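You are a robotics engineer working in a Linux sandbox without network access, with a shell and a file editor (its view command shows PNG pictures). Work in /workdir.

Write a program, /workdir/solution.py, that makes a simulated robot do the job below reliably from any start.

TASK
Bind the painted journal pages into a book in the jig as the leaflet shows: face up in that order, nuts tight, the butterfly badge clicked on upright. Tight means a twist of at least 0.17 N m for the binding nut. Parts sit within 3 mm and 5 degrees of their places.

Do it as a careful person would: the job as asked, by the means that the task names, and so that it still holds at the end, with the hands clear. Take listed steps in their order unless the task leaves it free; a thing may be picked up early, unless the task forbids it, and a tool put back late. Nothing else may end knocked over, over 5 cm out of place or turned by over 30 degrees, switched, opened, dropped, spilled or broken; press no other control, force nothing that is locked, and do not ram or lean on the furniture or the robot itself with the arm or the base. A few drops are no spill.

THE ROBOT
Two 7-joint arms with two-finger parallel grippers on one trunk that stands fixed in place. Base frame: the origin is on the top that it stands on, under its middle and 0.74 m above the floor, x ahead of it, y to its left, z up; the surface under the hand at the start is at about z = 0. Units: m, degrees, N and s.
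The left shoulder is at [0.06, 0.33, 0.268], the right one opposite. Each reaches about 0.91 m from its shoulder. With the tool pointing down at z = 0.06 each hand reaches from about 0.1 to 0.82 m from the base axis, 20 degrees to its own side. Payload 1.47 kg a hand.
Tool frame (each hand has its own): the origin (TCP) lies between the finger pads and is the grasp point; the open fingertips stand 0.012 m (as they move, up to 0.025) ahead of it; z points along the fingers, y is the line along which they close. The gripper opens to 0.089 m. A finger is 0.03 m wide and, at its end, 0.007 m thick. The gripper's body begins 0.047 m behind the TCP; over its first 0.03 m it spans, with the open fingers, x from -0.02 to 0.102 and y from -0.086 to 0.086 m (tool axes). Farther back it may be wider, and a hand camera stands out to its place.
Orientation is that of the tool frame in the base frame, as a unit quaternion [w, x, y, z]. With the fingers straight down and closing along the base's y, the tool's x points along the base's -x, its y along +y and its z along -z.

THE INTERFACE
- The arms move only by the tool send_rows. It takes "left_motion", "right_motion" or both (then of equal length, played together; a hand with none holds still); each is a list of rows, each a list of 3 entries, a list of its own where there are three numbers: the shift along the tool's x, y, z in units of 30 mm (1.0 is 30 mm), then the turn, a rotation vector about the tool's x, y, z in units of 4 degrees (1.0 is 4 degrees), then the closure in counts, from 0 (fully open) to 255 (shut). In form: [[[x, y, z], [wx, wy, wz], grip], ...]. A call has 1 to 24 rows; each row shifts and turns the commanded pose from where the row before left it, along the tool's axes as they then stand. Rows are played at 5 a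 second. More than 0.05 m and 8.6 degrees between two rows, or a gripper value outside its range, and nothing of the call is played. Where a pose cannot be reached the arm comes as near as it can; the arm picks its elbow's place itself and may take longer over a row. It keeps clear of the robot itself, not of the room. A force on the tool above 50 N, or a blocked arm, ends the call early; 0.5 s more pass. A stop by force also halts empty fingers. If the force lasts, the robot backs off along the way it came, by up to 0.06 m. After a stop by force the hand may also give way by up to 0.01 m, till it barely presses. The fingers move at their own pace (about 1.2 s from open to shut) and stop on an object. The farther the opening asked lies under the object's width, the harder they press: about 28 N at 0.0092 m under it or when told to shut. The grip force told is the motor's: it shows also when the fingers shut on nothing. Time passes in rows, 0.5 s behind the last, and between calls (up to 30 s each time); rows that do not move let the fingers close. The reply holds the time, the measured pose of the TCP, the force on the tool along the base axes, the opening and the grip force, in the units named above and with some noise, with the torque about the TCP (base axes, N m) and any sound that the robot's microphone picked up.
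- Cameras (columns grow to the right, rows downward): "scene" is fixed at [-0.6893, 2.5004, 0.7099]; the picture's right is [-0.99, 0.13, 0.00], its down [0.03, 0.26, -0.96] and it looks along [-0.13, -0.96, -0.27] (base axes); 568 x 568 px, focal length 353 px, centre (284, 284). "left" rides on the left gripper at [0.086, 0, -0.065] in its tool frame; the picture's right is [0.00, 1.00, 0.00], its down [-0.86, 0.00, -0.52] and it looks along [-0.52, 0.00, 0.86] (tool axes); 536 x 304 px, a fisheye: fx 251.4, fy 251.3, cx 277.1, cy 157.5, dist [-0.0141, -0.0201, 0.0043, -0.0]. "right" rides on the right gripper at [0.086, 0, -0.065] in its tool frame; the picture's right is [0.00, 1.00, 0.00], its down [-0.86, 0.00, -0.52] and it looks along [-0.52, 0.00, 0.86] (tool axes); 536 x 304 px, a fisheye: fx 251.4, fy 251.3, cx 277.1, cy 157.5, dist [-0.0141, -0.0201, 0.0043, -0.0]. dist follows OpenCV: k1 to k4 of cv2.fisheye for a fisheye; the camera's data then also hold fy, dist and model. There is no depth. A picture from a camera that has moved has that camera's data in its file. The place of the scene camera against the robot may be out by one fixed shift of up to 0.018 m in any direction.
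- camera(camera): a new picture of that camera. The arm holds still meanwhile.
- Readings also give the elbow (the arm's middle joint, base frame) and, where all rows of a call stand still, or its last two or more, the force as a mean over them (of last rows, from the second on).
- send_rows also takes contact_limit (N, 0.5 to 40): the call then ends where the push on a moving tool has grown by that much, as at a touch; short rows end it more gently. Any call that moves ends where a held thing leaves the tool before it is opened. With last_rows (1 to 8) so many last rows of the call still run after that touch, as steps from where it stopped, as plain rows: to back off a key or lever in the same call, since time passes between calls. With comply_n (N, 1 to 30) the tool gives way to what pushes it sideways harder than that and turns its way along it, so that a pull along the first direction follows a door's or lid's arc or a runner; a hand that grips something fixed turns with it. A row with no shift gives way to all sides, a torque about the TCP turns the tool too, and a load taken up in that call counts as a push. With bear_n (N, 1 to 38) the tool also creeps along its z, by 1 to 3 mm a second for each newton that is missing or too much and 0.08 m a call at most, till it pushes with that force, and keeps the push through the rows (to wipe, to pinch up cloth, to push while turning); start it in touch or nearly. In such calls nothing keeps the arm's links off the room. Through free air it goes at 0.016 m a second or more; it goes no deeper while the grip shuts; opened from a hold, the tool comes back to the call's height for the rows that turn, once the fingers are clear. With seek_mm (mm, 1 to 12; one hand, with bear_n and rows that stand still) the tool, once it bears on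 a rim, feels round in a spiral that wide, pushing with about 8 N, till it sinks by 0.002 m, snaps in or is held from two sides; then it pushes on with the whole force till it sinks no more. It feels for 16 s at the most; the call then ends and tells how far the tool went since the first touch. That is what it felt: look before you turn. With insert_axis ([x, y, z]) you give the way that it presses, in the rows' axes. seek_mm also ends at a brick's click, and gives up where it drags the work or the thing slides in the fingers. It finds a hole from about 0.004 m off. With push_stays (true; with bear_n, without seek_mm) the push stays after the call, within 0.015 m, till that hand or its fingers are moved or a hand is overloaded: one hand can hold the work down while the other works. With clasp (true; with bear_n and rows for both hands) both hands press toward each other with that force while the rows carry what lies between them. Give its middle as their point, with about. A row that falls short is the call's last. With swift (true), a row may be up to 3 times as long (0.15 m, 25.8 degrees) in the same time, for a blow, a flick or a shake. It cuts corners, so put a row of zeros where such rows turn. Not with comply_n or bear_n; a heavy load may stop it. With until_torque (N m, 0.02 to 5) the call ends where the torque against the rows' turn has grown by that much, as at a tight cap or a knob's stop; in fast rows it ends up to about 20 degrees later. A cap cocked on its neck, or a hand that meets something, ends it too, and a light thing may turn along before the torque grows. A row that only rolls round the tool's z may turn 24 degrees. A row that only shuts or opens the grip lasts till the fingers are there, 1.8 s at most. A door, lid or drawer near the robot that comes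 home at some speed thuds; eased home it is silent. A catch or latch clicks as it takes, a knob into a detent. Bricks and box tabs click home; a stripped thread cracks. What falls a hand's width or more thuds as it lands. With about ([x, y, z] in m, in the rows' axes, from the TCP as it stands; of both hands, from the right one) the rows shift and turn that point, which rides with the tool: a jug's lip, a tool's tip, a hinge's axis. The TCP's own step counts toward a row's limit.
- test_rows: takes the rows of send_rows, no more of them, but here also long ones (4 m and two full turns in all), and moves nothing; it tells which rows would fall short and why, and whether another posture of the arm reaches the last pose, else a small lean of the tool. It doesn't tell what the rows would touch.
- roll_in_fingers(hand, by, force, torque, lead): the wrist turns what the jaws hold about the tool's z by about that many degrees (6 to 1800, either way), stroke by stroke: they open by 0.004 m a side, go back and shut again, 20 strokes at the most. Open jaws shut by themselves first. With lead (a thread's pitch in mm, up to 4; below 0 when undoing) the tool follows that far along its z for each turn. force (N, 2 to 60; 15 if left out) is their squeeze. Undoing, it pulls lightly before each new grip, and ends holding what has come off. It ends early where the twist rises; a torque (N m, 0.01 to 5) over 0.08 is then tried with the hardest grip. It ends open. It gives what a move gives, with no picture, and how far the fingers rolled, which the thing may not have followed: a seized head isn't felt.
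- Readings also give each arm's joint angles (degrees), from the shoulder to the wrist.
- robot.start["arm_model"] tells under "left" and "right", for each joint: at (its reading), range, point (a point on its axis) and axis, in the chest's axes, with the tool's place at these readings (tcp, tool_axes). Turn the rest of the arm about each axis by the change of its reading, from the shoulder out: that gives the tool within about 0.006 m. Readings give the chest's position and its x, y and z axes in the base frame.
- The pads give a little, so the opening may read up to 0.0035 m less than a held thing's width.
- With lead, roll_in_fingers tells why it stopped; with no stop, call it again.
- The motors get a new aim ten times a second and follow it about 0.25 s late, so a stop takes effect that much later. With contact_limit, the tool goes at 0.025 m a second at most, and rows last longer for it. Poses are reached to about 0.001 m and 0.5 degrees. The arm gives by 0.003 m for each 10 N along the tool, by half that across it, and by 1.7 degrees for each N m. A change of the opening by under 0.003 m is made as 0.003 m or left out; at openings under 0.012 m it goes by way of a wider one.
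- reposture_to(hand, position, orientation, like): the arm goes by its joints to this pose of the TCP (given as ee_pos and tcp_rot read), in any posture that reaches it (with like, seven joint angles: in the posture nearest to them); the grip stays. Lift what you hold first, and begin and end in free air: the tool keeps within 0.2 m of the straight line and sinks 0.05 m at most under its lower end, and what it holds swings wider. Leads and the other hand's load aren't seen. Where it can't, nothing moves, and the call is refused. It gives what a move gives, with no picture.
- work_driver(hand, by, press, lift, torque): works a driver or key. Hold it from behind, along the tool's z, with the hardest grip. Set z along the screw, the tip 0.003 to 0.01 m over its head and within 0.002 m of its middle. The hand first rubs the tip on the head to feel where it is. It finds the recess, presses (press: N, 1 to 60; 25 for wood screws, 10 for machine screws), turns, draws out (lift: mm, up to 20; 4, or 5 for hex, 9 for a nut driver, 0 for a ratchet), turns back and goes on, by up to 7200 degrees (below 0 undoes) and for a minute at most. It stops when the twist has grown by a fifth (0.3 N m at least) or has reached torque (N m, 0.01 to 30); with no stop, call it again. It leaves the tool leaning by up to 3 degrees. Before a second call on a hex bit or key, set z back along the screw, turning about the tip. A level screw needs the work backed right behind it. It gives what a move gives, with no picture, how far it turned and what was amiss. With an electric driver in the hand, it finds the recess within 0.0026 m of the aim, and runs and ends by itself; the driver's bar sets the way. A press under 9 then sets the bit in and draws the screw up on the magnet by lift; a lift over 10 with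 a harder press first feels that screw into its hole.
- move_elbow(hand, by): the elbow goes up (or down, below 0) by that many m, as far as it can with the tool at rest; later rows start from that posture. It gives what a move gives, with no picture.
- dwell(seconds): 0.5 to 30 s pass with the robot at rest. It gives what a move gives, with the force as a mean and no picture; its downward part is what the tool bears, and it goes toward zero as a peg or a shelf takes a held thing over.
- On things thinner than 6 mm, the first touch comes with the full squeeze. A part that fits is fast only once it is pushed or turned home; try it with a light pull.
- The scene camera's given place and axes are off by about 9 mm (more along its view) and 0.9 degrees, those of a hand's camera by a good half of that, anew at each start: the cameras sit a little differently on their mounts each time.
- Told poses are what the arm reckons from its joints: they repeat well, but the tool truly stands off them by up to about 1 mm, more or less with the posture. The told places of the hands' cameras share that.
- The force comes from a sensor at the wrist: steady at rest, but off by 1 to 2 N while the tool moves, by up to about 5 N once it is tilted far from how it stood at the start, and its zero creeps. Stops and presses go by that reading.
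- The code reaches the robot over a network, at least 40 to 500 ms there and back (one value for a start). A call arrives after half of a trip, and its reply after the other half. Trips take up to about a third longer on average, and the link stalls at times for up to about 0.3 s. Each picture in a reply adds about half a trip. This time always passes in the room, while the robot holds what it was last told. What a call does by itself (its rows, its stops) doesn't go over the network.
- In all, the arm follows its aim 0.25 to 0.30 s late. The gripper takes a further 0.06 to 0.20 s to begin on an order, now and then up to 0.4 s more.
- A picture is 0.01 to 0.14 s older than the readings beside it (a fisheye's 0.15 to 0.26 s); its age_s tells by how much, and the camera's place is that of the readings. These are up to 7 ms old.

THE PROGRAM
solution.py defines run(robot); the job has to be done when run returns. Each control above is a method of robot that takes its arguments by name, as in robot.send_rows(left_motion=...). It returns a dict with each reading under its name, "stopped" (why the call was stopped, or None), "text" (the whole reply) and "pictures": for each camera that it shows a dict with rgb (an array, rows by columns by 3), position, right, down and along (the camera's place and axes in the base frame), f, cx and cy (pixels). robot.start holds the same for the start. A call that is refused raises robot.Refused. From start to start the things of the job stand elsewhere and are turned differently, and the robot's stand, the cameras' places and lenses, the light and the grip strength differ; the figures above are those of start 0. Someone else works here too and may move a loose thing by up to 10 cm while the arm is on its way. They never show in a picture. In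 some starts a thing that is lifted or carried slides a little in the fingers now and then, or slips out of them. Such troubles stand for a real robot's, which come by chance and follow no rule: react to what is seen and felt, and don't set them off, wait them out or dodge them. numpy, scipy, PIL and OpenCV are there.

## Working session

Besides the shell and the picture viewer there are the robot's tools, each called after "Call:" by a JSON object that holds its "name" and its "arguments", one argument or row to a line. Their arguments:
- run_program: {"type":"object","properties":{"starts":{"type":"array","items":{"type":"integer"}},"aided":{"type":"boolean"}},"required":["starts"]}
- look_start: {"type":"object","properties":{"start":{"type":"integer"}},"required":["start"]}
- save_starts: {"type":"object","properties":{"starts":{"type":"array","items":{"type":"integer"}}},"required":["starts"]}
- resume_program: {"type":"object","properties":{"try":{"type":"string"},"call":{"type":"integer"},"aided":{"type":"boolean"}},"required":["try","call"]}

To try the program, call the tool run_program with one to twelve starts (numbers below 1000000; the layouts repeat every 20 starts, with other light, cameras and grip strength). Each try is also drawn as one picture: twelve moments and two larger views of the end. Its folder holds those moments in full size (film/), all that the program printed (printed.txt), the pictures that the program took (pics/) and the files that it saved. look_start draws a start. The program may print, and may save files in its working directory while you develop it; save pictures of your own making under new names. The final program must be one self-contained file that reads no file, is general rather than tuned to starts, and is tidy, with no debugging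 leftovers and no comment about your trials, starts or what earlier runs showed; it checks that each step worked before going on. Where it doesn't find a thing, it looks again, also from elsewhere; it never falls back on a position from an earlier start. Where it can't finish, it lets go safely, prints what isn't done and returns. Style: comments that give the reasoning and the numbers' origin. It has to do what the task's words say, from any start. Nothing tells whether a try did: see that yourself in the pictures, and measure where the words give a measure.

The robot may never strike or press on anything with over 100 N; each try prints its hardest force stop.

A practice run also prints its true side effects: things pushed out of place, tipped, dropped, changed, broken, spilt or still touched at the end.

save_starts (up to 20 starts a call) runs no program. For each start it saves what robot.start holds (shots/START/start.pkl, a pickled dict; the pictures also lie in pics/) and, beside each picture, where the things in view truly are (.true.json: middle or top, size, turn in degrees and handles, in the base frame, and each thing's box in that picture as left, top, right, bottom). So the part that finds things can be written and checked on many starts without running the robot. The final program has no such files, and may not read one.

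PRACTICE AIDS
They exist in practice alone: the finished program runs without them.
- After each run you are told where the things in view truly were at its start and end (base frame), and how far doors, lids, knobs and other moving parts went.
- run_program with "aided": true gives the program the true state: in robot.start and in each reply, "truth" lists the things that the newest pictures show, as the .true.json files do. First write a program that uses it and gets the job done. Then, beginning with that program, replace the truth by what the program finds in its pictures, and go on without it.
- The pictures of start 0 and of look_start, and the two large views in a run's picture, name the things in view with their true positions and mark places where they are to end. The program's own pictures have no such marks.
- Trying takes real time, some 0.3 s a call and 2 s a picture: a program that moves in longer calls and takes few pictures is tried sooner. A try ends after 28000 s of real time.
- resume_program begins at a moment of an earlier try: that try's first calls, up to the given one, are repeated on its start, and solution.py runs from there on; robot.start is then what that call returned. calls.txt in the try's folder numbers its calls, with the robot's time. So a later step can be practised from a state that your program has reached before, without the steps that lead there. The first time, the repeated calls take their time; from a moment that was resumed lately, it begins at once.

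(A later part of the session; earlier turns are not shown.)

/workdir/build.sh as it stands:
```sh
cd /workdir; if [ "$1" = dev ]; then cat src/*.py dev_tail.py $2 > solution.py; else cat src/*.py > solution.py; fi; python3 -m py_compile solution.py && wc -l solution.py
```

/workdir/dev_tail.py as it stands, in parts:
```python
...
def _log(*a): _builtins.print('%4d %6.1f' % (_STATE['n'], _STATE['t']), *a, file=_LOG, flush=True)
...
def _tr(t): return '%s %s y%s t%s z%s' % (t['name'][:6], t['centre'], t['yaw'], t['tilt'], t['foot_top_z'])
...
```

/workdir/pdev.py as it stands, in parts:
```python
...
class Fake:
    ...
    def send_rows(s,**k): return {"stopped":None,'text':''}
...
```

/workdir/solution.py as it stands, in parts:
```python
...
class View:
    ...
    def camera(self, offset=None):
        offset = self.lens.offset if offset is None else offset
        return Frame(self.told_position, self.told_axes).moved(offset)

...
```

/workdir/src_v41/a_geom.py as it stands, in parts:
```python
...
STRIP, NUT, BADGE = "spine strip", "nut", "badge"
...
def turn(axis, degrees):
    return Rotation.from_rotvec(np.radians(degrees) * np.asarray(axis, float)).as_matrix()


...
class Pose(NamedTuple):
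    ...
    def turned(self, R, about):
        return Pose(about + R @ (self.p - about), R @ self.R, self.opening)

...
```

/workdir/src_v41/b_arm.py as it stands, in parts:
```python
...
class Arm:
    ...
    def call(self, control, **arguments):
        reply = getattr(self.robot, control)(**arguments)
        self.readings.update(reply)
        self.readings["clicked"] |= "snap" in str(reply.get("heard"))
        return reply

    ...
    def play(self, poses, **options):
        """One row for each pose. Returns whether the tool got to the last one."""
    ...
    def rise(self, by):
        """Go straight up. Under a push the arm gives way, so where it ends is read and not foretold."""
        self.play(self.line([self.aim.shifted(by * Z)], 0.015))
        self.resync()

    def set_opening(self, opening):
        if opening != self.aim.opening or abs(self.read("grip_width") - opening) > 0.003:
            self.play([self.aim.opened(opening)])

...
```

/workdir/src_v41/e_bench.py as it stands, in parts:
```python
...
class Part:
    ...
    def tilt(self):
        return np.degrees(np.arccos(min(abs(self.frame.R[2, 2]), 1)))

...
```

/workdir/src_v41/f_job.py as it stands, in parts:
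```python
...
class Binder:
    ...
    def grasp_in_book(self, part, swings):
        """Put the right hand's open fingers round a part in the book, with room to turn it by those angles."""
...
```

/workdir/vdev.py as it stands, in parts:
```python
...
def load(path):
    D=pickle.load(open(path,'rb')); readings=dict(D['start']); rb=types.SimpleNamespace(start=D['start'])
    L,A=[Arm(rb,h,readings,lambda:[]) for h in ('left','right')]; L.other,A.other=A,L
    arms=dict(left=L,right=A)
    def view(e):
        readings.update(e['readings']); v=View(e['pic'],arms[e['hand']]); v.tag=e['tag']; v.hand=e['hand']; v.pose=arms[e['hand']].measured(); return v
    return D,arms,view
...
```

View /workdir/view/out.png

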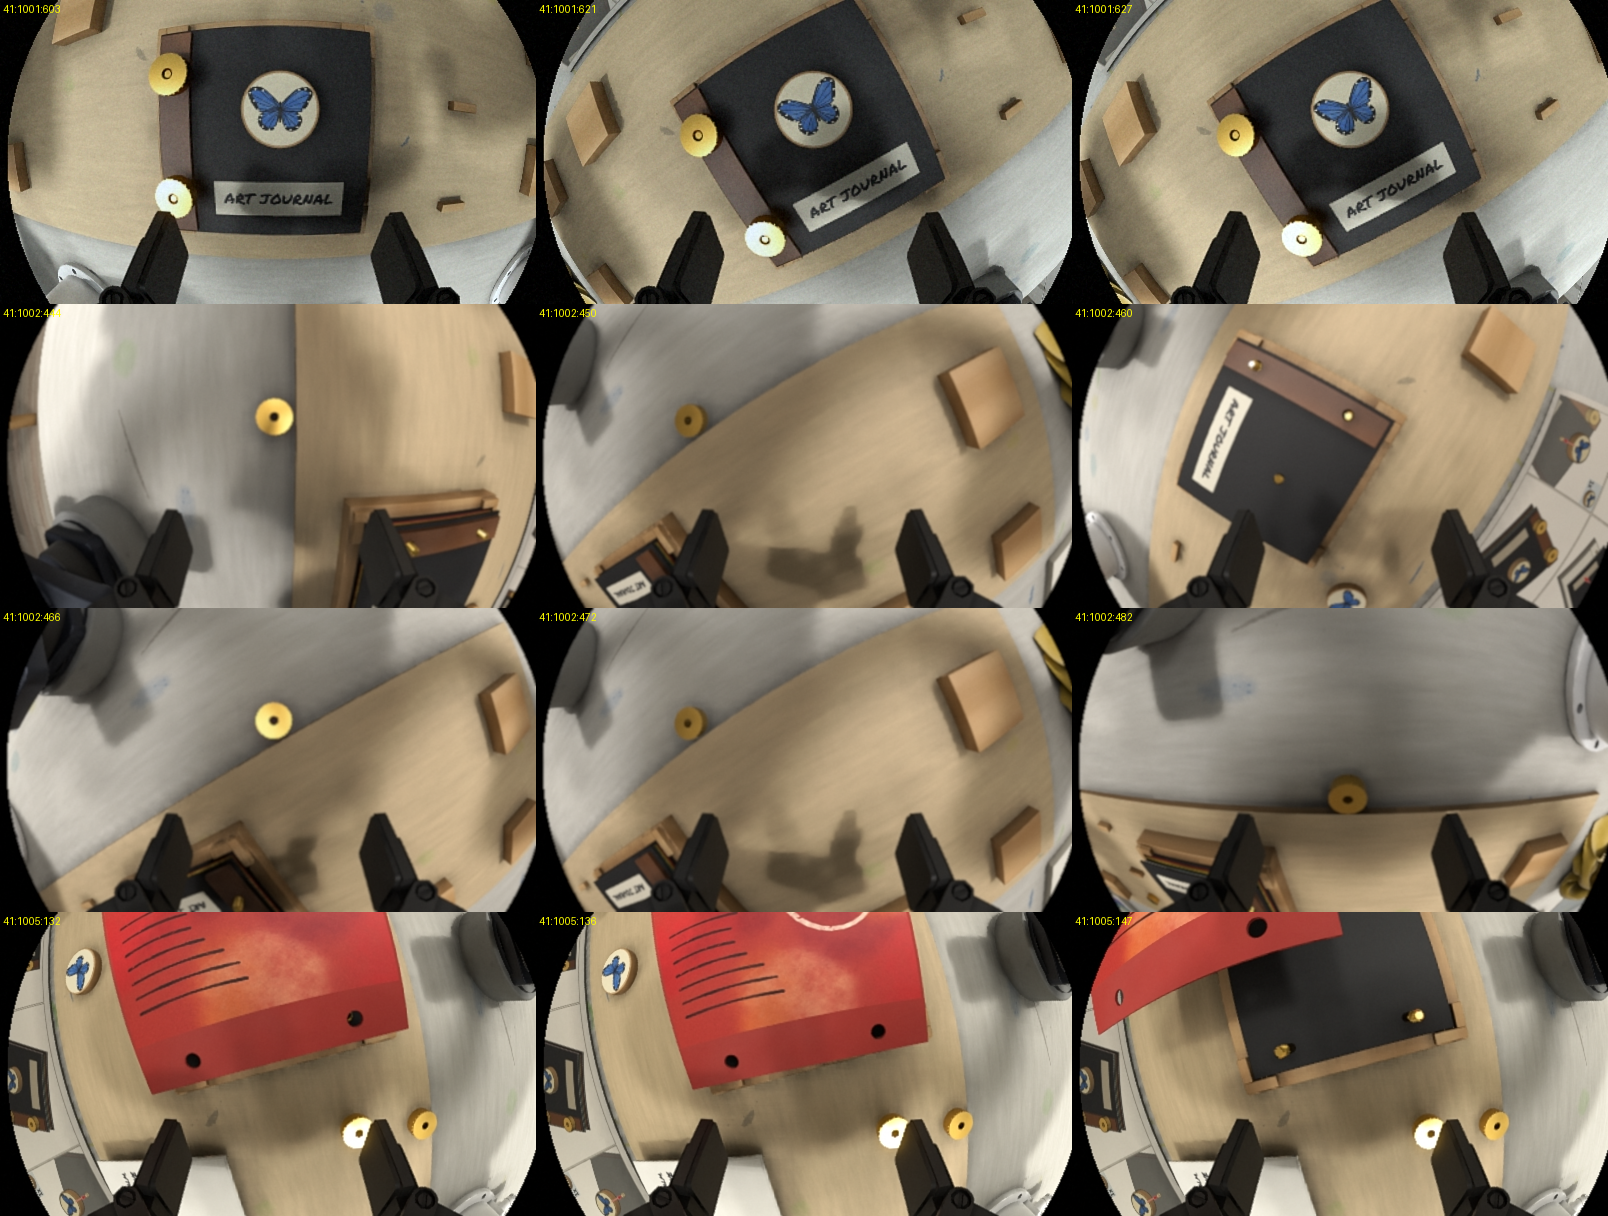

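```bash
cd /workdir; grep -h "roll_i" runs/036_start*/log.txt | cut -c1-330 | head -8; cat > dev_torque.py <<'EOF'


# ---- after the job: twist each nut on slowly, and log torque against angle
_run0 = _run
_sil = silhouette_pose
def silhouette_pose(views, name, near):
    F = _sil(views, name, near)
    _log('    silh', name, F and '%s tilt%.1f' % (F.p, Part(name, F).tilt()))
    return F
_bh = butterfly_heading
def butterfly_heading(view, frame):
    F = _bh(view, frame); _log('    bfly %.1f' % F.yaw, *[_tr(t) for t in _STATE['truth'] if 'badge' in t['name']]); return F
def _run(robot):
    _run0(robot)
    b = _STATE['b']; arm = b.right
    for nut in [p for p in b.bench.bound if p.name == NUT]:
        b.grasp_in_book(nut, (30, -30)); arm.set_opening(0)
        t0 = np.array(arm.call('dwell', seconds=1.5)['right_torque']); out = []
        yaw = lambda r: [t['yaw'] for t in r['truth'] if 'nut' in t['name'] and np.linalg.norm(np.array(t['centre'][:2]) - nut.frame.p[:2]) < .01]
        y0 = yaw(arm.call('camera', camera='right'))
        for k in range(14):
            arm.play([arm.aim.turned(turn(Z, -0.5), arm.aim.p)])
            t = np.array(arm.call('dwell', seconds=0.7)['right_torque']) - t0
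            out.append('%.2f%s' % (t[2], yaw(arm.call('camera', camera='right'))))
            if abs(t[2]) > 0.21: break
        _builtins.print('nut', y0, *out)
        arm.set_opening(0.036); arm.rise(0.05)
def print(*a):
    _log('PRINT', *a)
    if not str(a[0]).startswith('done'): _builtins.print('[%d]' % _STATE['t'], *a)
EOF
sh build.sh dev dev_torque.py
```

```text
 428  665.1 bind_nut roll_i r  [0.3203, 0.132, 0.0812] w 0.0361 F [-0.1, -0.6, -0.5] [87, 25, -29, 113, 16, 46, 175] ['fingers rolled: 1160.0', 'strokes: 7']
 429  727.2 bind_nut roll_i r  [0.3222, 0.1319, 0.0809] w 0.0367 F [-0.1, -0.4, -0.5] [85, 25, -27, 112, 16, 47, 175] ['fingers rolled: 900.0', 'strokes: 6']
 430  751.7 bind_nut roll_i r  [0.3226, 0.1322, 0.0806] w 0.0356 F [0.0, -0.5, -0.5] [63, 23, -3, 112, 1, 46, 73] ['fingers rolled: 108.0', 'strokes: 3', 'stopped: the twist at the wrist rose to the torque asked for']
 520  945.9 bind_nut roll_i r  [0.251, 0.1325, 0.0811] w 0.0361 F [-0.1, -0.4, -0.9] [67, 18, 1, 120, -1, 43, 163] ['fingers rolled: 1040.0', 'strokes: 7']
 521 1008.3 bind_nut roll_i r  [0.2505, 0.1333, 0.0779] w 0.0361 F [-0.3, -0.5, -0.8] [64, 19, 3, 120, -1, 43, 164] ['fingers rolled: 900.0', 'strokes: 6']
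 522 1043.6 bind_nut roll_i r  [0.25, 0.1326, 0.0774] w 0.0363 F [-0.4, -0.4, -0.8] [40, 21, 29, 119, -14, 45, 5] ['fingers rolled: 221.0', 'strokes: 4', 'stopped: the twist at the wrist rose to the torque asked for']
 592  937.1 bind_nut roll_i r  [0.3221, 0.0331, 0.0806] w 0.036 F [0.7, -1.5, 0.1] [47, 9, 7, 133, -2, 38, 161] ['fingers rolled: 1140.0', 'strokes: 7']
 593  997.8 bind_nut roll_i r  [0.3223, 0.0334, 0.0777] w 0.036 F [0.5, -1.2, -0.2] [45, 10, 10, 132, -3, 38, 152] ['fingers rolled: 890.0', 'strokes: 6']
2298 solution.py
```

Call:
{"name": "run_program", "arguments": {
  "starts": [1001,1002,1005,262,282,302],
  "aided": true
}}

```text
start 1001: the program ran to its end; ended at 1287 s after 689 calls; force stops 0; side effects: none; picture: runs/042_start1001/film.png
truly, at the start (base frame, m): red painted page middle [0.253, -0.255, 0.03], turned -86.0 degrees; yellow butterfly page middle [0.409, 0.415, 0.03], turned -93.0 degrees; teal painted page middle [0.253, 0.415, 0.03], turned -88.0 degrees; white intention page middle [0.409, 0.26, 0.03], turned -95.0 degrees; front cover middle [0.409, -0.255, 0.033], turned -87.0 degrees; spine strip middle [0.266, -0.09, 0.022], turned -90.0 degrees; binding nut middle [0.053, 0.114, 0.006], turned 139.0 degrees; binding nut middle [0.167, 0.392, 0.01], turned 24.0 degrees; butterfly badge middle [0.437, -0.029, 0.015], turned 5.0 degrees; binding leaflet middle [0.598, 0.08, 0.133], turned -90.0 degrees; back cover middle [0.286, 0.08, 0.044], turned -90.0 degrees; binding board middle [0.331, 0.08, 0.018], turned -90.0 degrees
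truly, at the end (base frame, m): front cover middle [0.285, 0.081, 0.045], turned -90.0 degrees; spine strip middle [0.286, 0.133, 0.047], turned -90.0 degrees; binding nut middle [0.322, 0.132, 0.055], turned 121.0 degrees; binding nut middle [0.25, 0.133, 0.055], turned -3.0 degrees; butterfly badge middle [0.3, 0.07, 0.05], turned -91.0 degrees; back cover middle [0.286, 0.08, 0.044], turned -90.0 degrees; binding board middle [0.331, 0.08, 0.018], turned -90.0 degrees; yellow brush cloth middle [0.311, 0.627, 0.021], its own corners [[0.232, 0.543, 0.004], [0.316, 0.608, 0.001], [0.359, 0.713, 0.001], [0.201, 0.615, 0.001]], 23% lying open; binding leaflet middle [0.598, 0.08, 0.133], turned -90.0 degrees; watercolour board middle [0.431, 0.08, -0.244], turned -90.0 degrees; small green canvas middle [0.591, 0.57, 0.009], turned -176.0 degrees
nut [126.0] 0.01[126.0] 0.10[126.0] 0.13[125.0] 0.12[125.0] 0.14[124.0] 0.14[124.0] 0.12[124.0] 0.11[123.0] 0.12[123.0] 0.19[123.0] 0.18[122.0] 0.16[122.0] 0.08[122.0] 0.14[121.0]
nut [0.0] 0.08[0.0] 0.06[-1.0] 0.12[-1.0] 0.09[-1.0] 0.12[-1.0] 0.15[-1.0] 0.12[-2.0] 0.11[-2.0] 0.18[-2.0] 0.23[-3.0]

start 1002: the program ran to its end; ended at 1210 s after 694 calls; force stops 0; side effects: none; picture: runs/042_start1002/film.png
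truly, at the start (base frame, m): red painted page middle [0.253, -0.355, 0.03], turned -86.0 degrees; yellow butterfly page middle [0.409, 0.315, 0.03], turned -93.0 degrees; teal painted page middle [0.253, 0.315, 0.03], turned -88.0 degrees; white intention page middle [0.409, 0.16, 0.03], turned -95.0 degrees; front cover middle [0.409, -0.355, 0.033], turned -87.0 degrees; spine strip middle [0.266, -0.19, 0.022], turned -90.0 degrees; binding nut middle [0.161, 0.113, 0.006], turned 108.0 degrees; binding nut middle [0.277, -0.138, 0.015], turned 68.0 degrees; butterfly badge middle [0.412, -0.127, 0.015], turned 84.0 degrees; back cover middle [0.286, -0.02, 0.044], turned -90.0 degrees; binding board middle [0.331, -0.02, 0.018], turned -90.0 degrees; binding leaflet middle [0.598, -0.02, 0.133], turned -90.0 degrees
truly, at the end (base frame, m): front cover middle [0.286, -0.019, 0.045], turned -90.0 degrees; spine strip middle [0.286, 0.033, 0.047], turned -90.0 degrees; binding nut middle [0.322, 0.032, 0.055], turned 88.0 degrees; binding nut middle [0.25, 0.033, 0.055], turned 49.0 degrees; butterfly badge middle [0.301, -0.029, 0.05], turned -91.0 degrees; back cover middle [0.286, -0.02, 0.044], turned -90.0 degrees; binding board middle [0.331, -0.02, 0.018], turned -90.0 degrees; yellow brush cloth middle [0.311, 0.527, 0.021], its own corners [[0.232, 0.443, 0.004], [0.315, 0.508, 0.001], [0.359, 0.613, 0.001], [0.201, 0.515, 0.001]], 23% lying open; binding leaflet middle [0.598, -0.02, 0.133], turned -90.0 degrees; small green canvas middle [0.591, 0.47, 0.009], turned -176.0 degrees
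nut [94.0] 0.07[93.0] 0.10[93.0] 0.11[93.0] -0.03[92.0] 0.11[92.0] 0.16[91.0] 0.20[91.0] 0.14[90.0] 0.13[90.0] 0.11[90.0] 0.14[89.0] 0.09[89.0] 0.13[89.0] 0.17[88.0]
nut [49.0] 0.08[49.0] 0.06[49.0] 0.11[49.0] 0.10[49.0] 0.09[49.0] 0.08[49.0] 0.09[49.0] 0.08[49.0] 0.08[49.0] 0.07[49.0] 0.04[49.0] 0.01[49.0] 0.01[49.0] 0.00[49.0]

start 1005: the program ran to its end; ended at 1197 s after 653 calls; force stops 0; side effects: none; picture: runs/042_start1005/film.png
truly, at the start (base frame, m): red painted page middle [0.203, -0.355, 0.03], turned -86.0 degrees; yellow butterfly page middle [0.359, 0.315, 0.03], turned -93.0 degrees; teal painted page middle [0.203, 0.315, 0.03], turned -88.0 degrees; white intention page middle [0.359, 0.16, 0.03], turned -95.0 degrees; front cover middle [0.359, -0.355, 0.033], turned -87.0 degrees; spine strip middle [0.216, -0.19, 0.022], turned -90.0 degrees; binding nut middle [0.14, 0.131, 0.015], turned 73.0 degrees; binding nut middle [0.235, 0.074, 0.015], turned 38.0 degrees; butterfly badge middle [0.384, -0.07, 0.015], turned -57.0 degrees; binding leaflet middle [0.548, -0.02, 0.133], turned -90.0 degrees; back cover middle [0.236, -0.02, 0.044], turned -90.0 degrees; binding board middle [0.281, -0.02, 0.018], turned -90.0 degrees; small blue canvas middle [0.541, -0.53, 0.009], turned -86.0 degrees
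truly, at the end (base frame, m): front cover middle [0.236, -0.019, 0.045], turned -90.0 degrees; spine strip middle [0.237, 0.033, 0.047], turned -90.0 degrees; binding nut middle [0.2, 0.033, 0.055], turned 57.0 degrees; binding nut middle [0.272, 0.032, 0.055], turned -60.0 degrees; butterfly badge middle [0.251, -0.03, 0.05], turned -91.0 degrees; back cover middle [0.236, -0.02, 0.044], turned -90.0 degrees; binding board middle [0.281, -0.02, 0.018], turned -90.0 degrees; yellow brush cloth middle [0.261, 0.527, 0.021], its own corners [[0.182, 0.443, 0.004], [0.266, 0.508, 0.001], [0.309, 0.613, 0.001], [0.151, 0.515, 0.001]], 23% lying open; binding leaflet middle [0.548, -0.02, 0.133], turned -90.0 degrees; small green canvas middle [0.541, 0.47, 0.009], turned -176.0 degrees
[524]   the right hand does not hold the nut
nut [-55.0] 0.10[-55.0] 0.10[-56.0] 0.16[-56.0] 0.14[-57.0] 0.10[-57.0] 0.16[-57.0] 0.14[-58.0] 0.14[-58.0] 0.11[-58.0] 0.16[-59.0] 0.15[-59.0] 0.13[-59.0] 0.15[-60.0] 0.14[-60.0]
nut [61.0] 0.10[60.0] 0.13[60.0] 0.12[60.0] 0.13[59.0] 0.09[59.0] 0.11[59.0] 0.15[59.0] 0.12[58.0] 0.20[58.0] 0.15[58.0] 0.11[57.0] 0.23[57.0]

start 262: the program ran to its end; ended at 1308 s after 718 calls; force stops 0; side effects: none; picture: runs/042_start262/film.png
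truly, at the start (base frame, m): red painted page middle [0.253, -0.355, 0.03], turned -86.0 degrees; yellow butterfly page middle [0.409, 0.315, 0.03], turned -93.0 degrees; teal painted page middle [0.253, 0.315, 0.03], turned -88.0 degrees; white intention page middle [0.409, 0.16, 0.03], turned -95.0 degrees; front cover middle [0.409, -0.355, 0.033], turned -87.0 degrees; spine strip middle [0.266, -0.19, 0.022], turned -90.0 degrees; binding nut middle [0.161, 0.113, 0.006], turned 108.0 degrees; binding nut middle [0.277, -0.138, 0.015], turned 68.0 degrees; butterfly badge middle [0.412, -0.127, 0.015], turned 84.0 degrees; back cover middle [0.286, -0.02, 0.044], turned -90.0 degrees; binding board middle [0.331, -0.02, 0.018], turned -90.0 degrees; binding leaflet middle [0.598, -0.02, 0.133], turned -90.0 degrees
truly, at the end (base frame, m): front cover middle [0.286, -0.02, 0.045], turned -90.0 degrees; spine strip middle [0.286, 0.032, 0.047], turned -90.0 degrees; binding nut middle [0.322, 0.033, 0.055], turned 86.0 degrees; binding nut middle [0.25, 0.033, 0.055], turned 46.0 degrees; butterfly badge middle [0.301, -0.03, 0.05], turned -90.0 degrees; back cover middle [0.286, -0.02, 0.044], turned -90.0 degrees; binding board middle [0.331, -0.02, 0.018], turned -90.0 degrees; yellow brush cloth middle [0.311, 0.527, 0.021], its own corners [[0.232, 0.443, 0.004], [0.315, 0.508, 0.001], [0.359, 0.613, 0.001], [0.201, 0.515, 0.001]], 23% lying open; binding leaflet middle [0.598, -0.02, 0.133], turned -90.0 degrees; small green canvas middle [0.591, 0.47, 0.009], turned -176.0 degrees
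nut [90.0] 0.10[90.0] 0.10[90.0] 0.09[89.0] 0.14[89.0] 0.14[89.0] 0.15[88.0] 0.13[88.0] 0.14[88.0] 0.15[87.0] 0.12[87.0] 0.14[87.0] 0.14[86.0] 0.15[86.0] 0.12[86.0]
nut [47.0] 0.09[47.0] 0.10[47.0] 0.10[47.0] 0.09[47.0] 0.09[47.0] 0.10[47.0] 0.12[46.0] 0.08[46.0] 0.09[46.0] 0.05[46.0] 0.08[46.0] 0.07[46.0] 0.05[46.0] 0.07[46.0]

start 282: the program ran to its end; ended at 1208 s after 741 calls; force stops 0; side effects: none; picture: runs/042_start282/film.png
truly, at the start (base frame, m): red painted page middle [0.253, -0.355, 0.03], turned -86.0 degrees; yellow butterfly page middle [0.409, 0.315, 0.03], turned -93.0 degrees; teal painted page middle [0.253, 0.315, 0.03], turned -88.0 degrees; white intention page middle [0.409, 0.16, 0.03], turned -95.0 degrees; front cover middle [0.409, -0.355, 0.033], turned -87.0 degrees; spine strip middle [0.266, -0.19, 0.022], turned -90.0 degrees; binding nut middle [0.161, 0.113, 0.006], turned 108.0 degrees; binding nut middle [0.277, -0.138, 0.015], turned 68.0 degrees; butterfly badge middle [0.412, -0.127, 0.015], turned 84.0 degrees; back cover middle [0.286, -0.02, 0.044], turned -90.0 degrees; binding board middle [0.331, -0.02, 0.018], turned -90.0 degrees; binding leaflet middle [0.598, -0.02, 0.133], turned -90.0 degrees
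truly, at the end (base frame, m): front cover middle [0.287, -0.019, 0.045], turned -90.0 degrees; spine strip middle [0.286, 0.033, 0.047], turned -90.0 degrees; binding nut middle [0.322, 0.032, 0.055], turned 91.0 degrees; binding nut middle [0.25, 0.033, 0.055], turned 51.0 degrees; butterfly badge middle [0.302, -0.029, 0.05], turned -91.0 degrees; back cover middle [0.286, -0.02, 0.044], turned -90.0 degrees; binding board middle [0.331, -0.02, 0.018], turned -90.0 degrees; yellow brush cloth middle [0.311, 0.527, 0.021], its own corners [[0.232, 0.443, 0.004], [0.315, 0.508, 0.001], [0.359, 0.613, 0.001], [0.201, 0.515, 0.001]], 23% lying open; binding leaflet middle [0.598, -0.02, 0.133], turned -90.0 degrees; small green canvas middle [0.591, 0.47, 0.009], turned -176.0 degrees
[568]   the nut no longer shows where it was
nut [95.0] 0.09[95.0] 0.15[95.0] 0.15[94.0] 0.14[94.0] 0.16[94.0] 0.14[93.0] 0.12[93.0] 0.16[93.0] 0.12[92.0] 0.18[92.0] 0.18[92.0] 0.10[92.0] 0.15[91.0] 0.15[91.0]
nut [51.0] 0.06[51.0] 0.05[51.0] 0.07[51.0] 0.08[51.0] 0.06[51.0] 0.05[51.0] 0.06[51.0] 0.06[51.0] 0.01[51.0] 0.02[51.0] 0.04[51.0] 0.04[51.0] 0.04[51.0] 0.08[51.0]

start 302: the program ran to its end; ended at 1243 s after 704 calls; force stops 0; side effects: none; picture: runs/042_start302/film.png
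truly, at the start (base frame, m): red painted page middle [0.253, -0.355, 0.03], turned -86.0 degrees; yellow butterfly page middle [0.409, 0.315, 0.03], turned -93.0 degrees; teal painted page middle [0.253, 0.315, 0.03], turned -88.0 degrees; white intention page middle [0.409, 0.16, 0.03], turned -95.0 degrees; front cover middle [0.409, -0.355, 0.033], turned -87.0 degrees; spine strip middle [0.266, -0.19, 0.022], turned -90.0 degrees; binding nut middle [0.161, 0.113, 0.006], turned 108.0 degrees; binding nut middle [0.277, -0.138, 0.015], turned 68.0 degrees; butterfly badge middle [0.412, -0.127, 0.015], turned 84.0 degrees; binding leaflet middle [0.598, -0.02, 0.133], turned -90.0 degrees; back cover middle [0.286, -0.02, 0.044], turned -90.0 degrees; binding board middle [0.331, -0.02, 0.018], turned -90.0 degrees
truly, at the end (base frame, m): front cover middle [0.286, -0.019, 0.045], turned -90.0 degrees; spine strip middle [0.286, 0.033, 0.047], turned -90.0 degrees; binding nut middle [0.25, 0.033, 0.055], turned 85.0 degrees; binding nut middle [0.322, 0.033, 0.055], turned 53.0 degrees; butterfly badge middle [0.301, -0.029, 0.05], turned -92.0 degrees; back cover middle [0.286, -0.02, 0.044], turned -90.0 degrees; binding board middle [0.331, -0.02, 0.018], turned -90.0 degrees; yellow brush cloth middle [0.311, 0.527, 0.021], its own corners [[0.232, 0.443, 0.004], [0.315, 0.508, 0.001], [0.359, 0.613, 0.001], [0.201, 0.515, 0.001]], 23% lying open; binding leaflet middle [0.598, -0.02, 0.133], turned -90.0 degrees; small green canvas middle [0.591, 0.47, 0.009], turned -176.0 degrees
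nut [55.0] 0.05[55.0] 0.03[55.0] 0.04[55.0] 0.08[55.0] 0.07[55.0] 0.08[55.0] 0.08[54.0] 0.08[54.0] 0.10[54.0] 0.12[54.0] 0.11[54.0] 0.12[54.0] 0.16[54.0] 0.10[53.0]
nut [87.0] 0.01[87.0] 0.03[87.0] 0.07[87.0] 0.06[87.0] 0.04[87.0] 0.06[87.0] 0.11[86.0] 0.08[86.0] 0.09[86.0] 0.08[86.0] 0.09[86.0] 0.11[86.0] 0.09[85.0] 0.16[85.0]
```

```bash
cd /workdir; grep -h "roll_i" runs/042_start1002/log.txt | cut -c1-330; grep -n "roll_in" runs/042_start1002/calls.txt; cat > x_torque.py <<'EOF'
import numpy as np
def run(robot):
    r = robot.dwell(seconds=1.5); t0 = r['right_torque'][2]; p = np.array(r['right_ee_pos'])
    print('start', r['right_joint angles'], r['right_torque'], r['right_grip_width'])
    def nut(r): return [(t['yaw'], t['centre'][2]) for t in r['truth'] if 'nut' in t['name'] and np.linalg.norm(np.array(t['centre'][:2]) - p[:2]) < .01]
    def rows(deg, g, n=1, **k): return robot.send_rows(right_motion=[[[0, 0, 0], [0, 0, deg / n / 4], g]] * n, **k)
    r = robot.camera(camera='right'); print(nut(r), [t for t in r['truth'] if 'nut' in t['name']])
    j = r['right_joint angles'][6]
    r = rows(-5, 150); print('roll', j, r['right_joint angles'][6]); s = np.sign(r['right_joint angles'][6] - j)
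    def rewind():
        r = rows(0, 150); j = r['right_joint angles'][6]; d = (s * 150 - j) * s
        rows(-d, 150, n=max(1, int(abs(d) / 20) + 1)); r = rows(0, 255); return r
    for stroke in range(2):
        r = rewind(); print('grip', r['right_grip_width'], r['right_gripper_force'], r['right_joint angles'][6])
        for k in range(34):
            r = rows(8, 255, n=2); a = r['right_torque'][2] - t0
            d = robot.dwell(seconds=1.0); b = d['right_torque'][2] - t0
            c = robot.camera(camera='right')
            print('j7 %.1f  T %.2f rest %.2f' % (r['right_joint angles'][6], a, b), nut(c), 'F', d['right_force'], r.get('heard') or '', r['stopped'] or '')
            if abs(a) > 0.6 or r.get('heard'): return
EOF
cp x_torque.py solution.py
```

```text
 455  693.4 bind_nut roll_i r  [0.3216, 0.033, 0.0803] w 0.036 F [-0.7, -0.1, -0.8] [49, 9, 5, 133, -1, 38, 160] ['fingers rolled: 1140.0', 'strokes: 7']
 456  756.0 bind_nut roll_i r  [0.3215, 0.0321, 0.0771] w 0.036 F [-0.6, 0.3, -0.4] [45, 9, 9, 134, -2, 36, 152] ['fingers rolled: 890.0', 'strokes: 6']
 457  780.8 bind_nut roll_i r  [0.3227, 0.0321, 0.077] w 0.0364 F [-0.9, 0.4, -0.2] [36, 10, 18, 134, -5, 36, 72] ['fingers rolled: 132.0', 'strokes: 3', 'stopped: the twist at the wrist rose to the torque asked for']
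 513  917.6 bind_nut roll_i r  [0.2508, 0.0324, 0.0796] w 0.0356 F [-0.7, 0.2, -0.8] [42, 4, 20, 141, -1, 36, 153] ['fingers rolled: 990.0', 'strokes: 7']
 514  978.1 bind_nut roll_i r  [0.2501, 0.0324, 0.0766] w 0.0356 F [-1.0, 0.5, -0.2] [39, 4, 23, 141, -3, 35, 154] ['fingers rolled: 900.0', 'strokes: 6']
 515 1013.1 bind_nut roll_i r  [0.2501, 0.0324, 0.0757] w 0.0356 F [-0.6, 0.5, -0.4] [33, 4, 29, 141, -4, 35, 33] ['fingers rolled: 282.0', 'strokes: 4', 'stopped: the twist at the wrist rose to the torque asked for']
455:455 693.4 s roll_in_fingers
456:456 756.0 s roll_in_fingers
457:457 780.8 s roll_in_fingers
513:513 917.6 s roll_in_fingers
514:514 978.1 s roll_in_fingers
515:515 1013.1 s roll_in_fingers
```

Call:
{"name": "resume_program", "arguments": {
  "try": "042_start1002",
  "call": 456,
  "aided": true
}}

```text
start 1002: the program crashed; ended at 758 s after 2 calls; force stops 0; side effects: none; picture: runs/043_start1002/film.png
truly, at the start (base frame, m): red painted page middle [0.253, -0.355, 0.03], turned -86.0 degrees; yellow butterfly page middle [0.409, 0.315, 0.03], turned -93.0 degrees; teal painted page middle [0.253, 0.315, 0.03], turned -88.0 degrees; white intention page middle [0.409, 0.16, 0.03], turned -95.0 degrees; front cover middle [0.409, -0.355, 0.033], turned -87.0 degrees; spine strip middle [0.266, -0.19, 0.022], turned -90.0 degrees; binding nut middle [0.161, 0.113, 0.006], turned 108.0 degrees; binding nut middle [0.277, -0.138, 0.015], turned 68.0 degrees; butterfly badge middle [0.412, -0.127, 0.015], turned 84.0 degrees; back cover middle [0.286, -0.02, 0.044], turned -90.0 degrees; binding board middle [0.331, -0.02, 0.018], turned -90.0 degrees; binding leaflet middle [0.598, -0.02, 0.133], turned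 -90.0 degrees
truly, at the end (base frame, m): red painted page middle [0.285, -0.02, 0.033], turned -90.0 degrees; yellow butterfly page middle [0.285, -0.02, 0.036], turned -90.0 degrees; teal painted page middle [0.286, -0.02, 0.038], turned -90.0 degrees; white intention page middle [0.286, -0.02, 0.041], turned -90.0 degrees; front cover middle [0.285, -0.02, 0.045], turned -90.0 degrees; spine strip middle [0.285, 0.033, 0.047], turned -90.0 degrees; binding nut middle [0.321, 0.032, 0.056], turned -121.0 degrees; binding nut middle [0.406, -0.219, 0.015], turned 68.0 degrees; butterfly badge middle [0.412, -0.127, 0.015], turned 84.0 degrees; back cover middle [0.285, -0.02, 0.044], turned -90.0 degrees; binding board middle [0.331, -0.02, 0.018], turned -90.0 degrees; binding leaflet middle [0.598, -0.02, 0.133], turned -90.0 degrees; yellow brush cloth middle [0.311, 0.527, 0.021], its own corners [[0.232, 0.443, 0.004], [0.315, 0.508, 0.001], [0.359, 0.613, 0.001], [0.201, 0.515, 0.001]], 23% lying open; small green canvas middle [0.591, 0.47, 0.009], turned -176.0 degrees
start [44.7, 9.3, 9.4, 133.6, -2.3, 36.5, 152.0] [-0.06, -0.1, -0.02] 0.036
[(-121.0, 0.056)] [{'name': 'binding nut', 'centre': [0.321, 0.032, 0.056], 'size': [0.024, 0.024, 0.011], 'yaw': -121.0, 'tilt': 0, 'foot_top_z': [0.05, 0.061]}, {'name': 'binding nut', 'centre': [0.406, -0.219, 0.015], 'size': [0.024, 0.024, 0.011], 'yaw': 68.0, 'tilt': 0, 'foot_top_z': [0.009, 0.02]}]
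Traceback (most recent call last):
  File "solution.py", line 8, in run
    j = r['right_joint angles'][6]
        ~^^^^^^^^^^^^^^^^^^^^^^
KeyError: 'right_joint angles'
```

```bash
cd /workdir; sed -i "s/    r = robot.camera(camera='right'); print(nut(r), .*/    print(nut(robot.camera(camera='right')))/" x_torque.py; cp x_torque.py solution.py
```

```text
(no output)
```

Call:
{"name": "resume_program", "arguments": {
  "try": "042_start1002",
  "call": 456,
  "aided": true
}}

```text
start 1002: the program ran to its end; ended at 967 s after 213 calls; force stops 0; side effects: bind nut0 is still touched; picture: runs/044_start1002/film.png
truly, at the start (base frame, m): red painted page middle [0.253, -0.355, 0.03], turned -86.0 degrees; yellow butterfly page middle [0.409, 0.315, 0.03], turned -93.0 degrees; teal painted page middle [0.253, 0.315, 0.03], turned -88.0 degrees; white intention page middle [0.409, 0.16, 0.03], turned -95.0 degrees; front cover middle [0.409, -0.355, 0.033], turned -87.0 degrees; spine strip middle [0.266, -0.19, 0.022], turned -90.0 degrees; binding nut middle [0.161, 0.113, 0.006], turned 108.0 degrees; binding nut middle [0.277, -0.138, 0.015], turned 68.0 degrees; butterfly badge middle [0.412, -0.127, 0.015], turned 84.0 degrees; back cover middle [0.286, -0.02, 0.044], turned -90.0 degrees; binding board middle [0.331, -0.02, 0.018], turned -90.0 degrees; binding leaflet middle [0.598, -0.02, 0.133], turned -90.0 degrees
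truly, at the end (base frame, m): front cover middle [0.285, -0.02, 0.045], turned -90.0 degrees; spine strip middle [0.285, 0.033, 0.047], turned -90.0 degrees; binding nut middle [0.322, 0.032, 0.055], turned 87.0 degrees; butterfly badge middle [0.412, -0.127, 0.015], turned 84.0 degrees; back cover middle [0.286, -0.02, 0.044], turned -90.0 degrees; binding board middle [0.331, -0.02, 0.018], turned -90.0 degrees; binding leaflet middle [0.598, -0.02, 0.133], turned -90.0 degrees; yellow brush cloth middle [0.311, 0.527, 0.021], its own corners [[0.232, 0.443, 0.004], [0.315, 0.508, 0.001], [0.359, 0.613, 0.001], [0.201, 0.515, 0.001]], 23% lying open; small green canvas middle [0.591, 0.47, 0.009], turned -176.0 degrees
 0.055)] F [-0.2, 3.1, -0.3]  
j7 98.8  T 0.16 rest 0.14 [(93.0, 0.055)] F [1.0, 2.8, -0.4]  
j7 106.3  T 0.20 rest 0.12 [(92.0, 0.055)] F [-0.8, 1.6, -0.9]  
j7 114.4  T 0.18 rest 0.10 [(92.0, 0.055)] F [1.8, 2.6, -0.6]  
j7 122.7  T 0.08 rest 0.03 [(92.0, 0.055)] F [-1.0, 1.0, -0.5]  
grip 0.0241 27.7 -142.3
j7 -134.6  T 0.10 rest 0.06 [(92.0, 0.055)] F [-0.5, 0.8, -0.7]  
j7 -127.5  T 0.29 rest 0.14 [(92.0, 0.055)] F [-1.5, 0.7, -0.5]  
j7 -119.5  T 0.19 rest 0.11 [(91.0, 0.055)] F [-1.3, 0.5, -0.2]  
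j7 -111.5  T 0.09 rest 0.05 [(91.0, 0.055)] F [-0.7, 0.5, -0.3]  
j7 -104.1  T 0.14 rest 0.09 [(91.0, 0.055)] F [-1.3, 1.2, -0.2]  
j7 -96.2  T 0.24 rest 0.17 [(91.0, 0.055)] F [-0.2, 2.5, -0.6]  
j7 -88.6  T 0.19 rest 0.16 [(91.0, 0.055)] F [0.2, 3.9, -0.3]  
j7 -80.6  T 0.10 rest 0.09 [(91.0, 0.055)] F [0.3, 3.7, -0.3]  
j7 -73.5  T 0.20 rest 0.15 [(91.0, 0.055)] F [0.0, 2.9, 0.0]  
j7 -66.1  T 0.25 rest 0.17 [(90.0, 0.055)] F [0.8, 2.4, -0.3]  
j7 -58.2  T 0.13 rest 0.09 [(90.0, 0.055)] F [0.0, -1.2, 0.0]  
j7 -49.9  T 0.07 rest 0.04 [(90.0, 0.055)] F [1.2, 2.0, -0.5]  
j7 -42.4  T 0.24 rest 0.14 [(90.0, 0.055)] F [-0.4, 0.6, -0.2]  
j7 -35.0  T 0.22 rest 0.13 [(90.0, 0.055)] F [1.3, 1.2, -0.4]  
j7 -27.2  T 0.13 rest 0.09 [(90.0, 0.055)] F [-0.5, -0.1, -0.3]  
j7 -18.9  T 0.01 rest 0.01 [(90.0, 0.055)] F [1.1, 2.1, -0.6]  
j7 -11.3  T 0.24 rest 0.14 [(89.0, 0.056)] F [-0.1, -0.1, -0.8]  
j7 -3.7  T 0.22 rest 0.16 [(89.0, 0.055)] F [1.3, 1.7, -0.6]  
j7 4.7  T 0.11 rest 0.09 [(89.0, 0.055)] F [0.5, -0.1, -0.4]  
j7 12.0  T 0.05 rest 0.03 [(89.0, 0.055)] F [-1.1, 0.0, -0.6]  
j7 19.9  T 0.28 rest 0.21 [(89.0, 0.055)] F [1.4, 0.0, -0.5]  
j7 27.6  T 0.17 rest 0.15 [(88.0, 0.055)] F [-1.8, -1.7, -0.1]  
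j7 35.6  T 0.11 rest 0.09 [(88.0, 0.055)] F [0.1, 1.1, -0.6]  
j7 43.4  T 0.07 rest 0.04 [(88.0, 0.055)] F [-1.6, 0.8, -0.7]  
j7 51.1  T 0.25 rest 0.12 [(88.0, 0.055)] F [-0.5, 0.8, -0.5]  
j7 59.2  T 0.18 rest 0.08 [(87.0, 0.055)] F [-1.6, 1.2, -0.5]  
j7 67.0  T 0.07 rest 0.06 [(88.0, 0.055)] F [0.5, 0.8, -0.1]  
j7 74.4  T 0.09 rest 0.12 [(87.0, 0.055)] F [-2.7, 2.4, -0.3]  
j7 82.2  T 0.24 rest 0.16 [(87.0, 0.055)] F [-0.8, 0.4, -0.2]  
j7 89.7  T 0.18 rest 0.13 [(87.0, 0.056)] F [-1.7, 3.0, -0.3]  
j7 98.4  T 0.09 rest 0.08 [(87.0, 0.056)] F [-0.4, 3.0, -0.5]  
j7 106.1  T 0.20 rest 0.11 [(87.0, 0.055)] F [1.4, 2.7, -0.4]  
j7 113.9  T 0.22 rest 0.18 [(87.0, 0.055)] F [-0.6, 1.7, -0.3]  
j7 121.5  T 0.15 rest 0.10 [(87.0, 0.055)] F [-0.6, 0.5, 0.0]
```

```bash
cd /workdir; head -40 runs/044_start1002/printed.txt
```

```text
start [44.7, 9.3, 9.4, 133.6, -2.3, 36.5, 152.0] [-0.06, -0.1, -0.02] 0.036
[(-121.0, 0.056)]
roll 152.0 147.3
grip 0.0241 28.6 -141.8
j7 -134.0  T 0.03 rest 0.01 [(-129.0, 0.056)] F [-0.6, 0.3, -0.4]  
j7 -126.1  T 0.02 rest 0.00 [(-137.0, 0.056)] F [-0.7, 0.3, -0.2]  
j7 -118.3  T 0.03 rest 0.00 [(-145.0, 0.056)] F [-0.7, 0.6, -0.1]  
j7 -110.8  T 0.03 rest 0.02 [(-153.0, 0.056)] F [-0.6, 0.0, -0.2]  
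j7 -103.3  T 0.00 rest 0.00 [(-161.0, 0.056)] F [-0.3, 0.3, -0.2]  
j7 -95.0  T 0.02 rest -0.01 [(-169.0, 0.055)] F [-0.6, 0.4, -0.2]  
j7 -87.7  T 0.03 rest 0.01 [(-177.0, 0.055)] F [-0.7, 0.6, -0.2]  
j7 -80.2  T 0.02 rest 0.00 [(175.0, 0.055)] F [-0.3, 1.1, 0.0]  
j7 -72.6  T 0.02 rest 0.01 [(167.0, 0.055)] F [-0.6, 0.6, -0.1]  
j7 -64.9  T 0.04 rest 0.04 [(159.0, 0.055)] F [0.3, 2.9, -0.4]  
j7 -57.0  T 0.05 rest 0.04 [(151.0, 0.055)] F [1.2, 2.4, -0.6]  
j7 -49.2  T 0.07 rest 0.05 [(143.0, 0.055)] F [0.6, 3.1, -0.3]  
j7 -41.6  T 0.07 rest 0.05 [(135.0, 0.056)] F [1.6, 2.8, -0.4]  
j7 -33.6  T 0.09 rest 0.06 [(127.0, 0.056)] F [0.6, 3.1, -0.2]  
j7 -26.2  T 0.12 rest 0.06 [(120.0, 0.055)] F [1.4, 2.2, -0.2]  
j7 -18.6  T 0.05 rest 0.02 [(120.0, 0.056)] F [-0.7, 0.0, -0.3]  
j7 -10.5  T 0.12 rest 0.07 [(114.0, 0.056)] F [1.3, 2.0, -0.5]  
j7 -2.6  T 0.20 rest 0.08 [(108.0, 0.055)] F [1.4, -0.3, -0.2]  
j7 4.9  T 0.24 rest 0.12 [(101.0, 0.055)] F [1.6, 1.3, -0.5]  
j7 12.8  T 0.27 rest 0.13 [(96.0, 0.055)] F [0.1, 0.3, -0.1]  
j7 20.4  T 0.19 rest 0.12 [(95.0, 0.055)] F [1.6, 1.5, -0.4]  
j7 28.4  T 0.06 rest 0.10 [(94.0, 0.055)] F [-2.0, -1.3, -0.4]  
j7 36.4  T 0.09 rest 0.05 [(94.0, 0.055)] F [-0.6, 0.7, -0.3]  
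j7 43.2  T 0.29 rest 0.18 [(94.0, 0.055)] F [0.3, 0.2, 0.0]  
j7 51.9  T 0.19 rest 0.12 [(94.0, 0.055)] F [-1.0, 1.2, -0.4]  
j7 60.0  T 0.11 rest 0.09 [(93.0, 0.055)] F [-1.8, 1.0, -0.2]  
j7 67.8  T 0.11 rest 0.09 [(93.0, 0.055)] F [0.4, 0.8, -0.4]  
j7 75.1  T 0.27 rest 0.16 [(93.0, 0.055)] F [-2.2, 1.9, -0.1]  
j7 83.1  T 0.21 rest 0.13 [(93.0, 0.055)] F [-0.6, 3.4, -0.7]  
j7 91.1  T 0.12 rest 0.09 [(93.0, 0.055)] F [-0.2, 3.1, -0.3]  
j7 98.8  T 0.16 rest 0.14 [(93.0, 0.055)] F [1.0, 2.8, -0.4]  
j7 106.3  T 0.20 rest 0.12 [(92.0, 0.055)] F [-0.8, 1.6, -0.9]  
j7 114.4  T 0.18 rest 0.10 [(92.0, 0.055)] F [1.8, 2.6, -0.6]  
j7 122.7  T 0.08 rest 0.03 [(92.0, 0.055)] F [-1.0, 1.0, -0.5]  
grip 0.0241 27.7 -142.3
j7 -134.6  T 0.10 rest 0.06 [(92.0, 0.055)] F [-0.5, 0.8, -0.7]  
```

```bash
cd /workdir; cp solution_v41.py solution.py
python3 - <<'EOF'
import pickle,glob,numpy as np
for d in sorted(glob.glob('/workdir/runs/042_start*')):
    D=pickle.load(open(d+'/data.pkl','rb')); out=[]
    for p in D['pics']:
        n=[(t['centre'][0],t['yaw']) for t in p['truth'] if 'nut' in t['name'] and abs(t['centre'][2]-.055)<.0015]
        if n and 'seen' in p['who'] : out.append((p['n'],n))
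    print(d[-9:],out)
EOF
grep -h "silh\|bfly" runs/042_start*/log.txt | cut -c1-150; grep -h -B3 "silh" runs/042_start{1002,262,282,302}/log.txt | grep "fit" | cut -c1-170
```

```text
start1001 [(520, [(0.322, 126.0)]), (575, [(0.322, 126.0), (0.25, 0.0)]), (592, [(0.322, 126.0), (0.25, 0.0)])]
start1002 [(506, [(0.322, 94.0)]), (558, [(0.322, 94.0), (0.25, 50.0)]), (585, [(0.323, 94.0), (0.251, 50.0)])]
start1005 [(481, [(0.272, -55.0)]), (533, [(0.2, 61.0), (0.272, -55.0)]), (550, [(0.2, 61.0), (0.272, -55.0)])]
_start262 [(529, [(0.321, 90.0)]), (582, [(0.321, 90.0), (0.249, 48.0)]), (609, [(0.322, 90.0), (0.25, 48.0)])]
_start282 [(563, [(0.322, 96.0)]), (615, [(0.322, 95.0), (0.25, 52.0)]), (632, [(0.322, 95.0), (0.25, 52.0)])]
_start302 [(523, [(0.322, 55.0)]), (578, [(0.25, 87.0), (0.322, 55.0)]), (595, [(0.25, 87.0), (0.322, 55.0)])]
 470  838.9     silh nut [0.1646 0.3916 0.0173] tilt25.0
 547 1110.1     bfly 95.1 butter [0.437, -0.029, 0.015] y5.0 t0 z[0.009, 0.02]
 575 1153.0     bfly 0.0 butter [0.3, 0.07, 0.052] y-90.0 t0 z[0.046, 0.057]
 592 1178.1     bfly 0.0 butter [0.301, 0.071, 0.05] y-90.0 t0 z[0.045, 0.056]
 398  543.8     silh nut None
 481  810.5     silh nut None
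 533 1036.3     bfly 174.2 butter [0.412, -0.127, 0.015] y84.0 t0 z[0.009, 0.02]
 558 1077.4     bfly -3.3 butter [0.3, -0.029, 0.052] y-93.0 t0 z[0.046, 0.057]
 585 1111.0     bfly -0.5 butter [0.301, -0.029, 0.05] y-90.0 t0 z[0.045, 0.056]
 508 1037.4     bfly 33.8 butter [0.384, -0.07, 0.015] y-57.0 t0 z[0.009, 0.02]
 533 1073.3     bfly -0.4 butter [0.25, -0.029, 0.052] y-90.0 t0 z[0.046, 0.057]
 550 1095.9     bfly -0.1 butter [0.251, -0.029, 0.05] y-90.0 t0 z[0.045, 0.056]
 556 1115.5     bfly 174.1 butter [0.412, -0.127, 0.015] y84.0 t0 z[0.009, 0.02]
 582 1158.6     bfly -1.5 butter [0.3, -0.03, 0.052] y-92.0 t0 z[0.046, 0.057]
 609 1194.9     bfly -0.0 butter [0.301, -0.03, 0.05] y-90.0 t0 z[0.045, 0.056]
  99  142.7     silh nut None
 408  517.8     silh nut None
 439  561.8     silh nut None
 470  590.7     silh nut None
 538  835.6     silh nut None
 590 1056.2     bfly 174.3 butter [0.412, -0.127, 0.015] y84.0 t0 z[0.009, 0.02]
 615 1096.2     bfly -0.8 butter [0.301, -0.029, 0.052] y-91.0 t0 z[0.046, 0.057]
 632 1116.5     bfly -0.5 butter [0.302, -0.029, 0.05] y-91.0 t0 z[0.045, 0.056]
  99  152.0     silh nut None
 418  572.7     silh nut None
 550 1073.5     bfly 174.3 butter [0.412, -0.127, 0.015] y84.0 t0 z[0.009, 0.02]
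 578 1116.4     bfly -0.9 butter [0.3, -0.029, 0.052] y-91.0 t0 z[0.046, 0.057]
 595 1139.0     bfly -1.1 butter [0.301, -0.029, 0.05] y-91.0 t0 z[0.045, 0.056]
```

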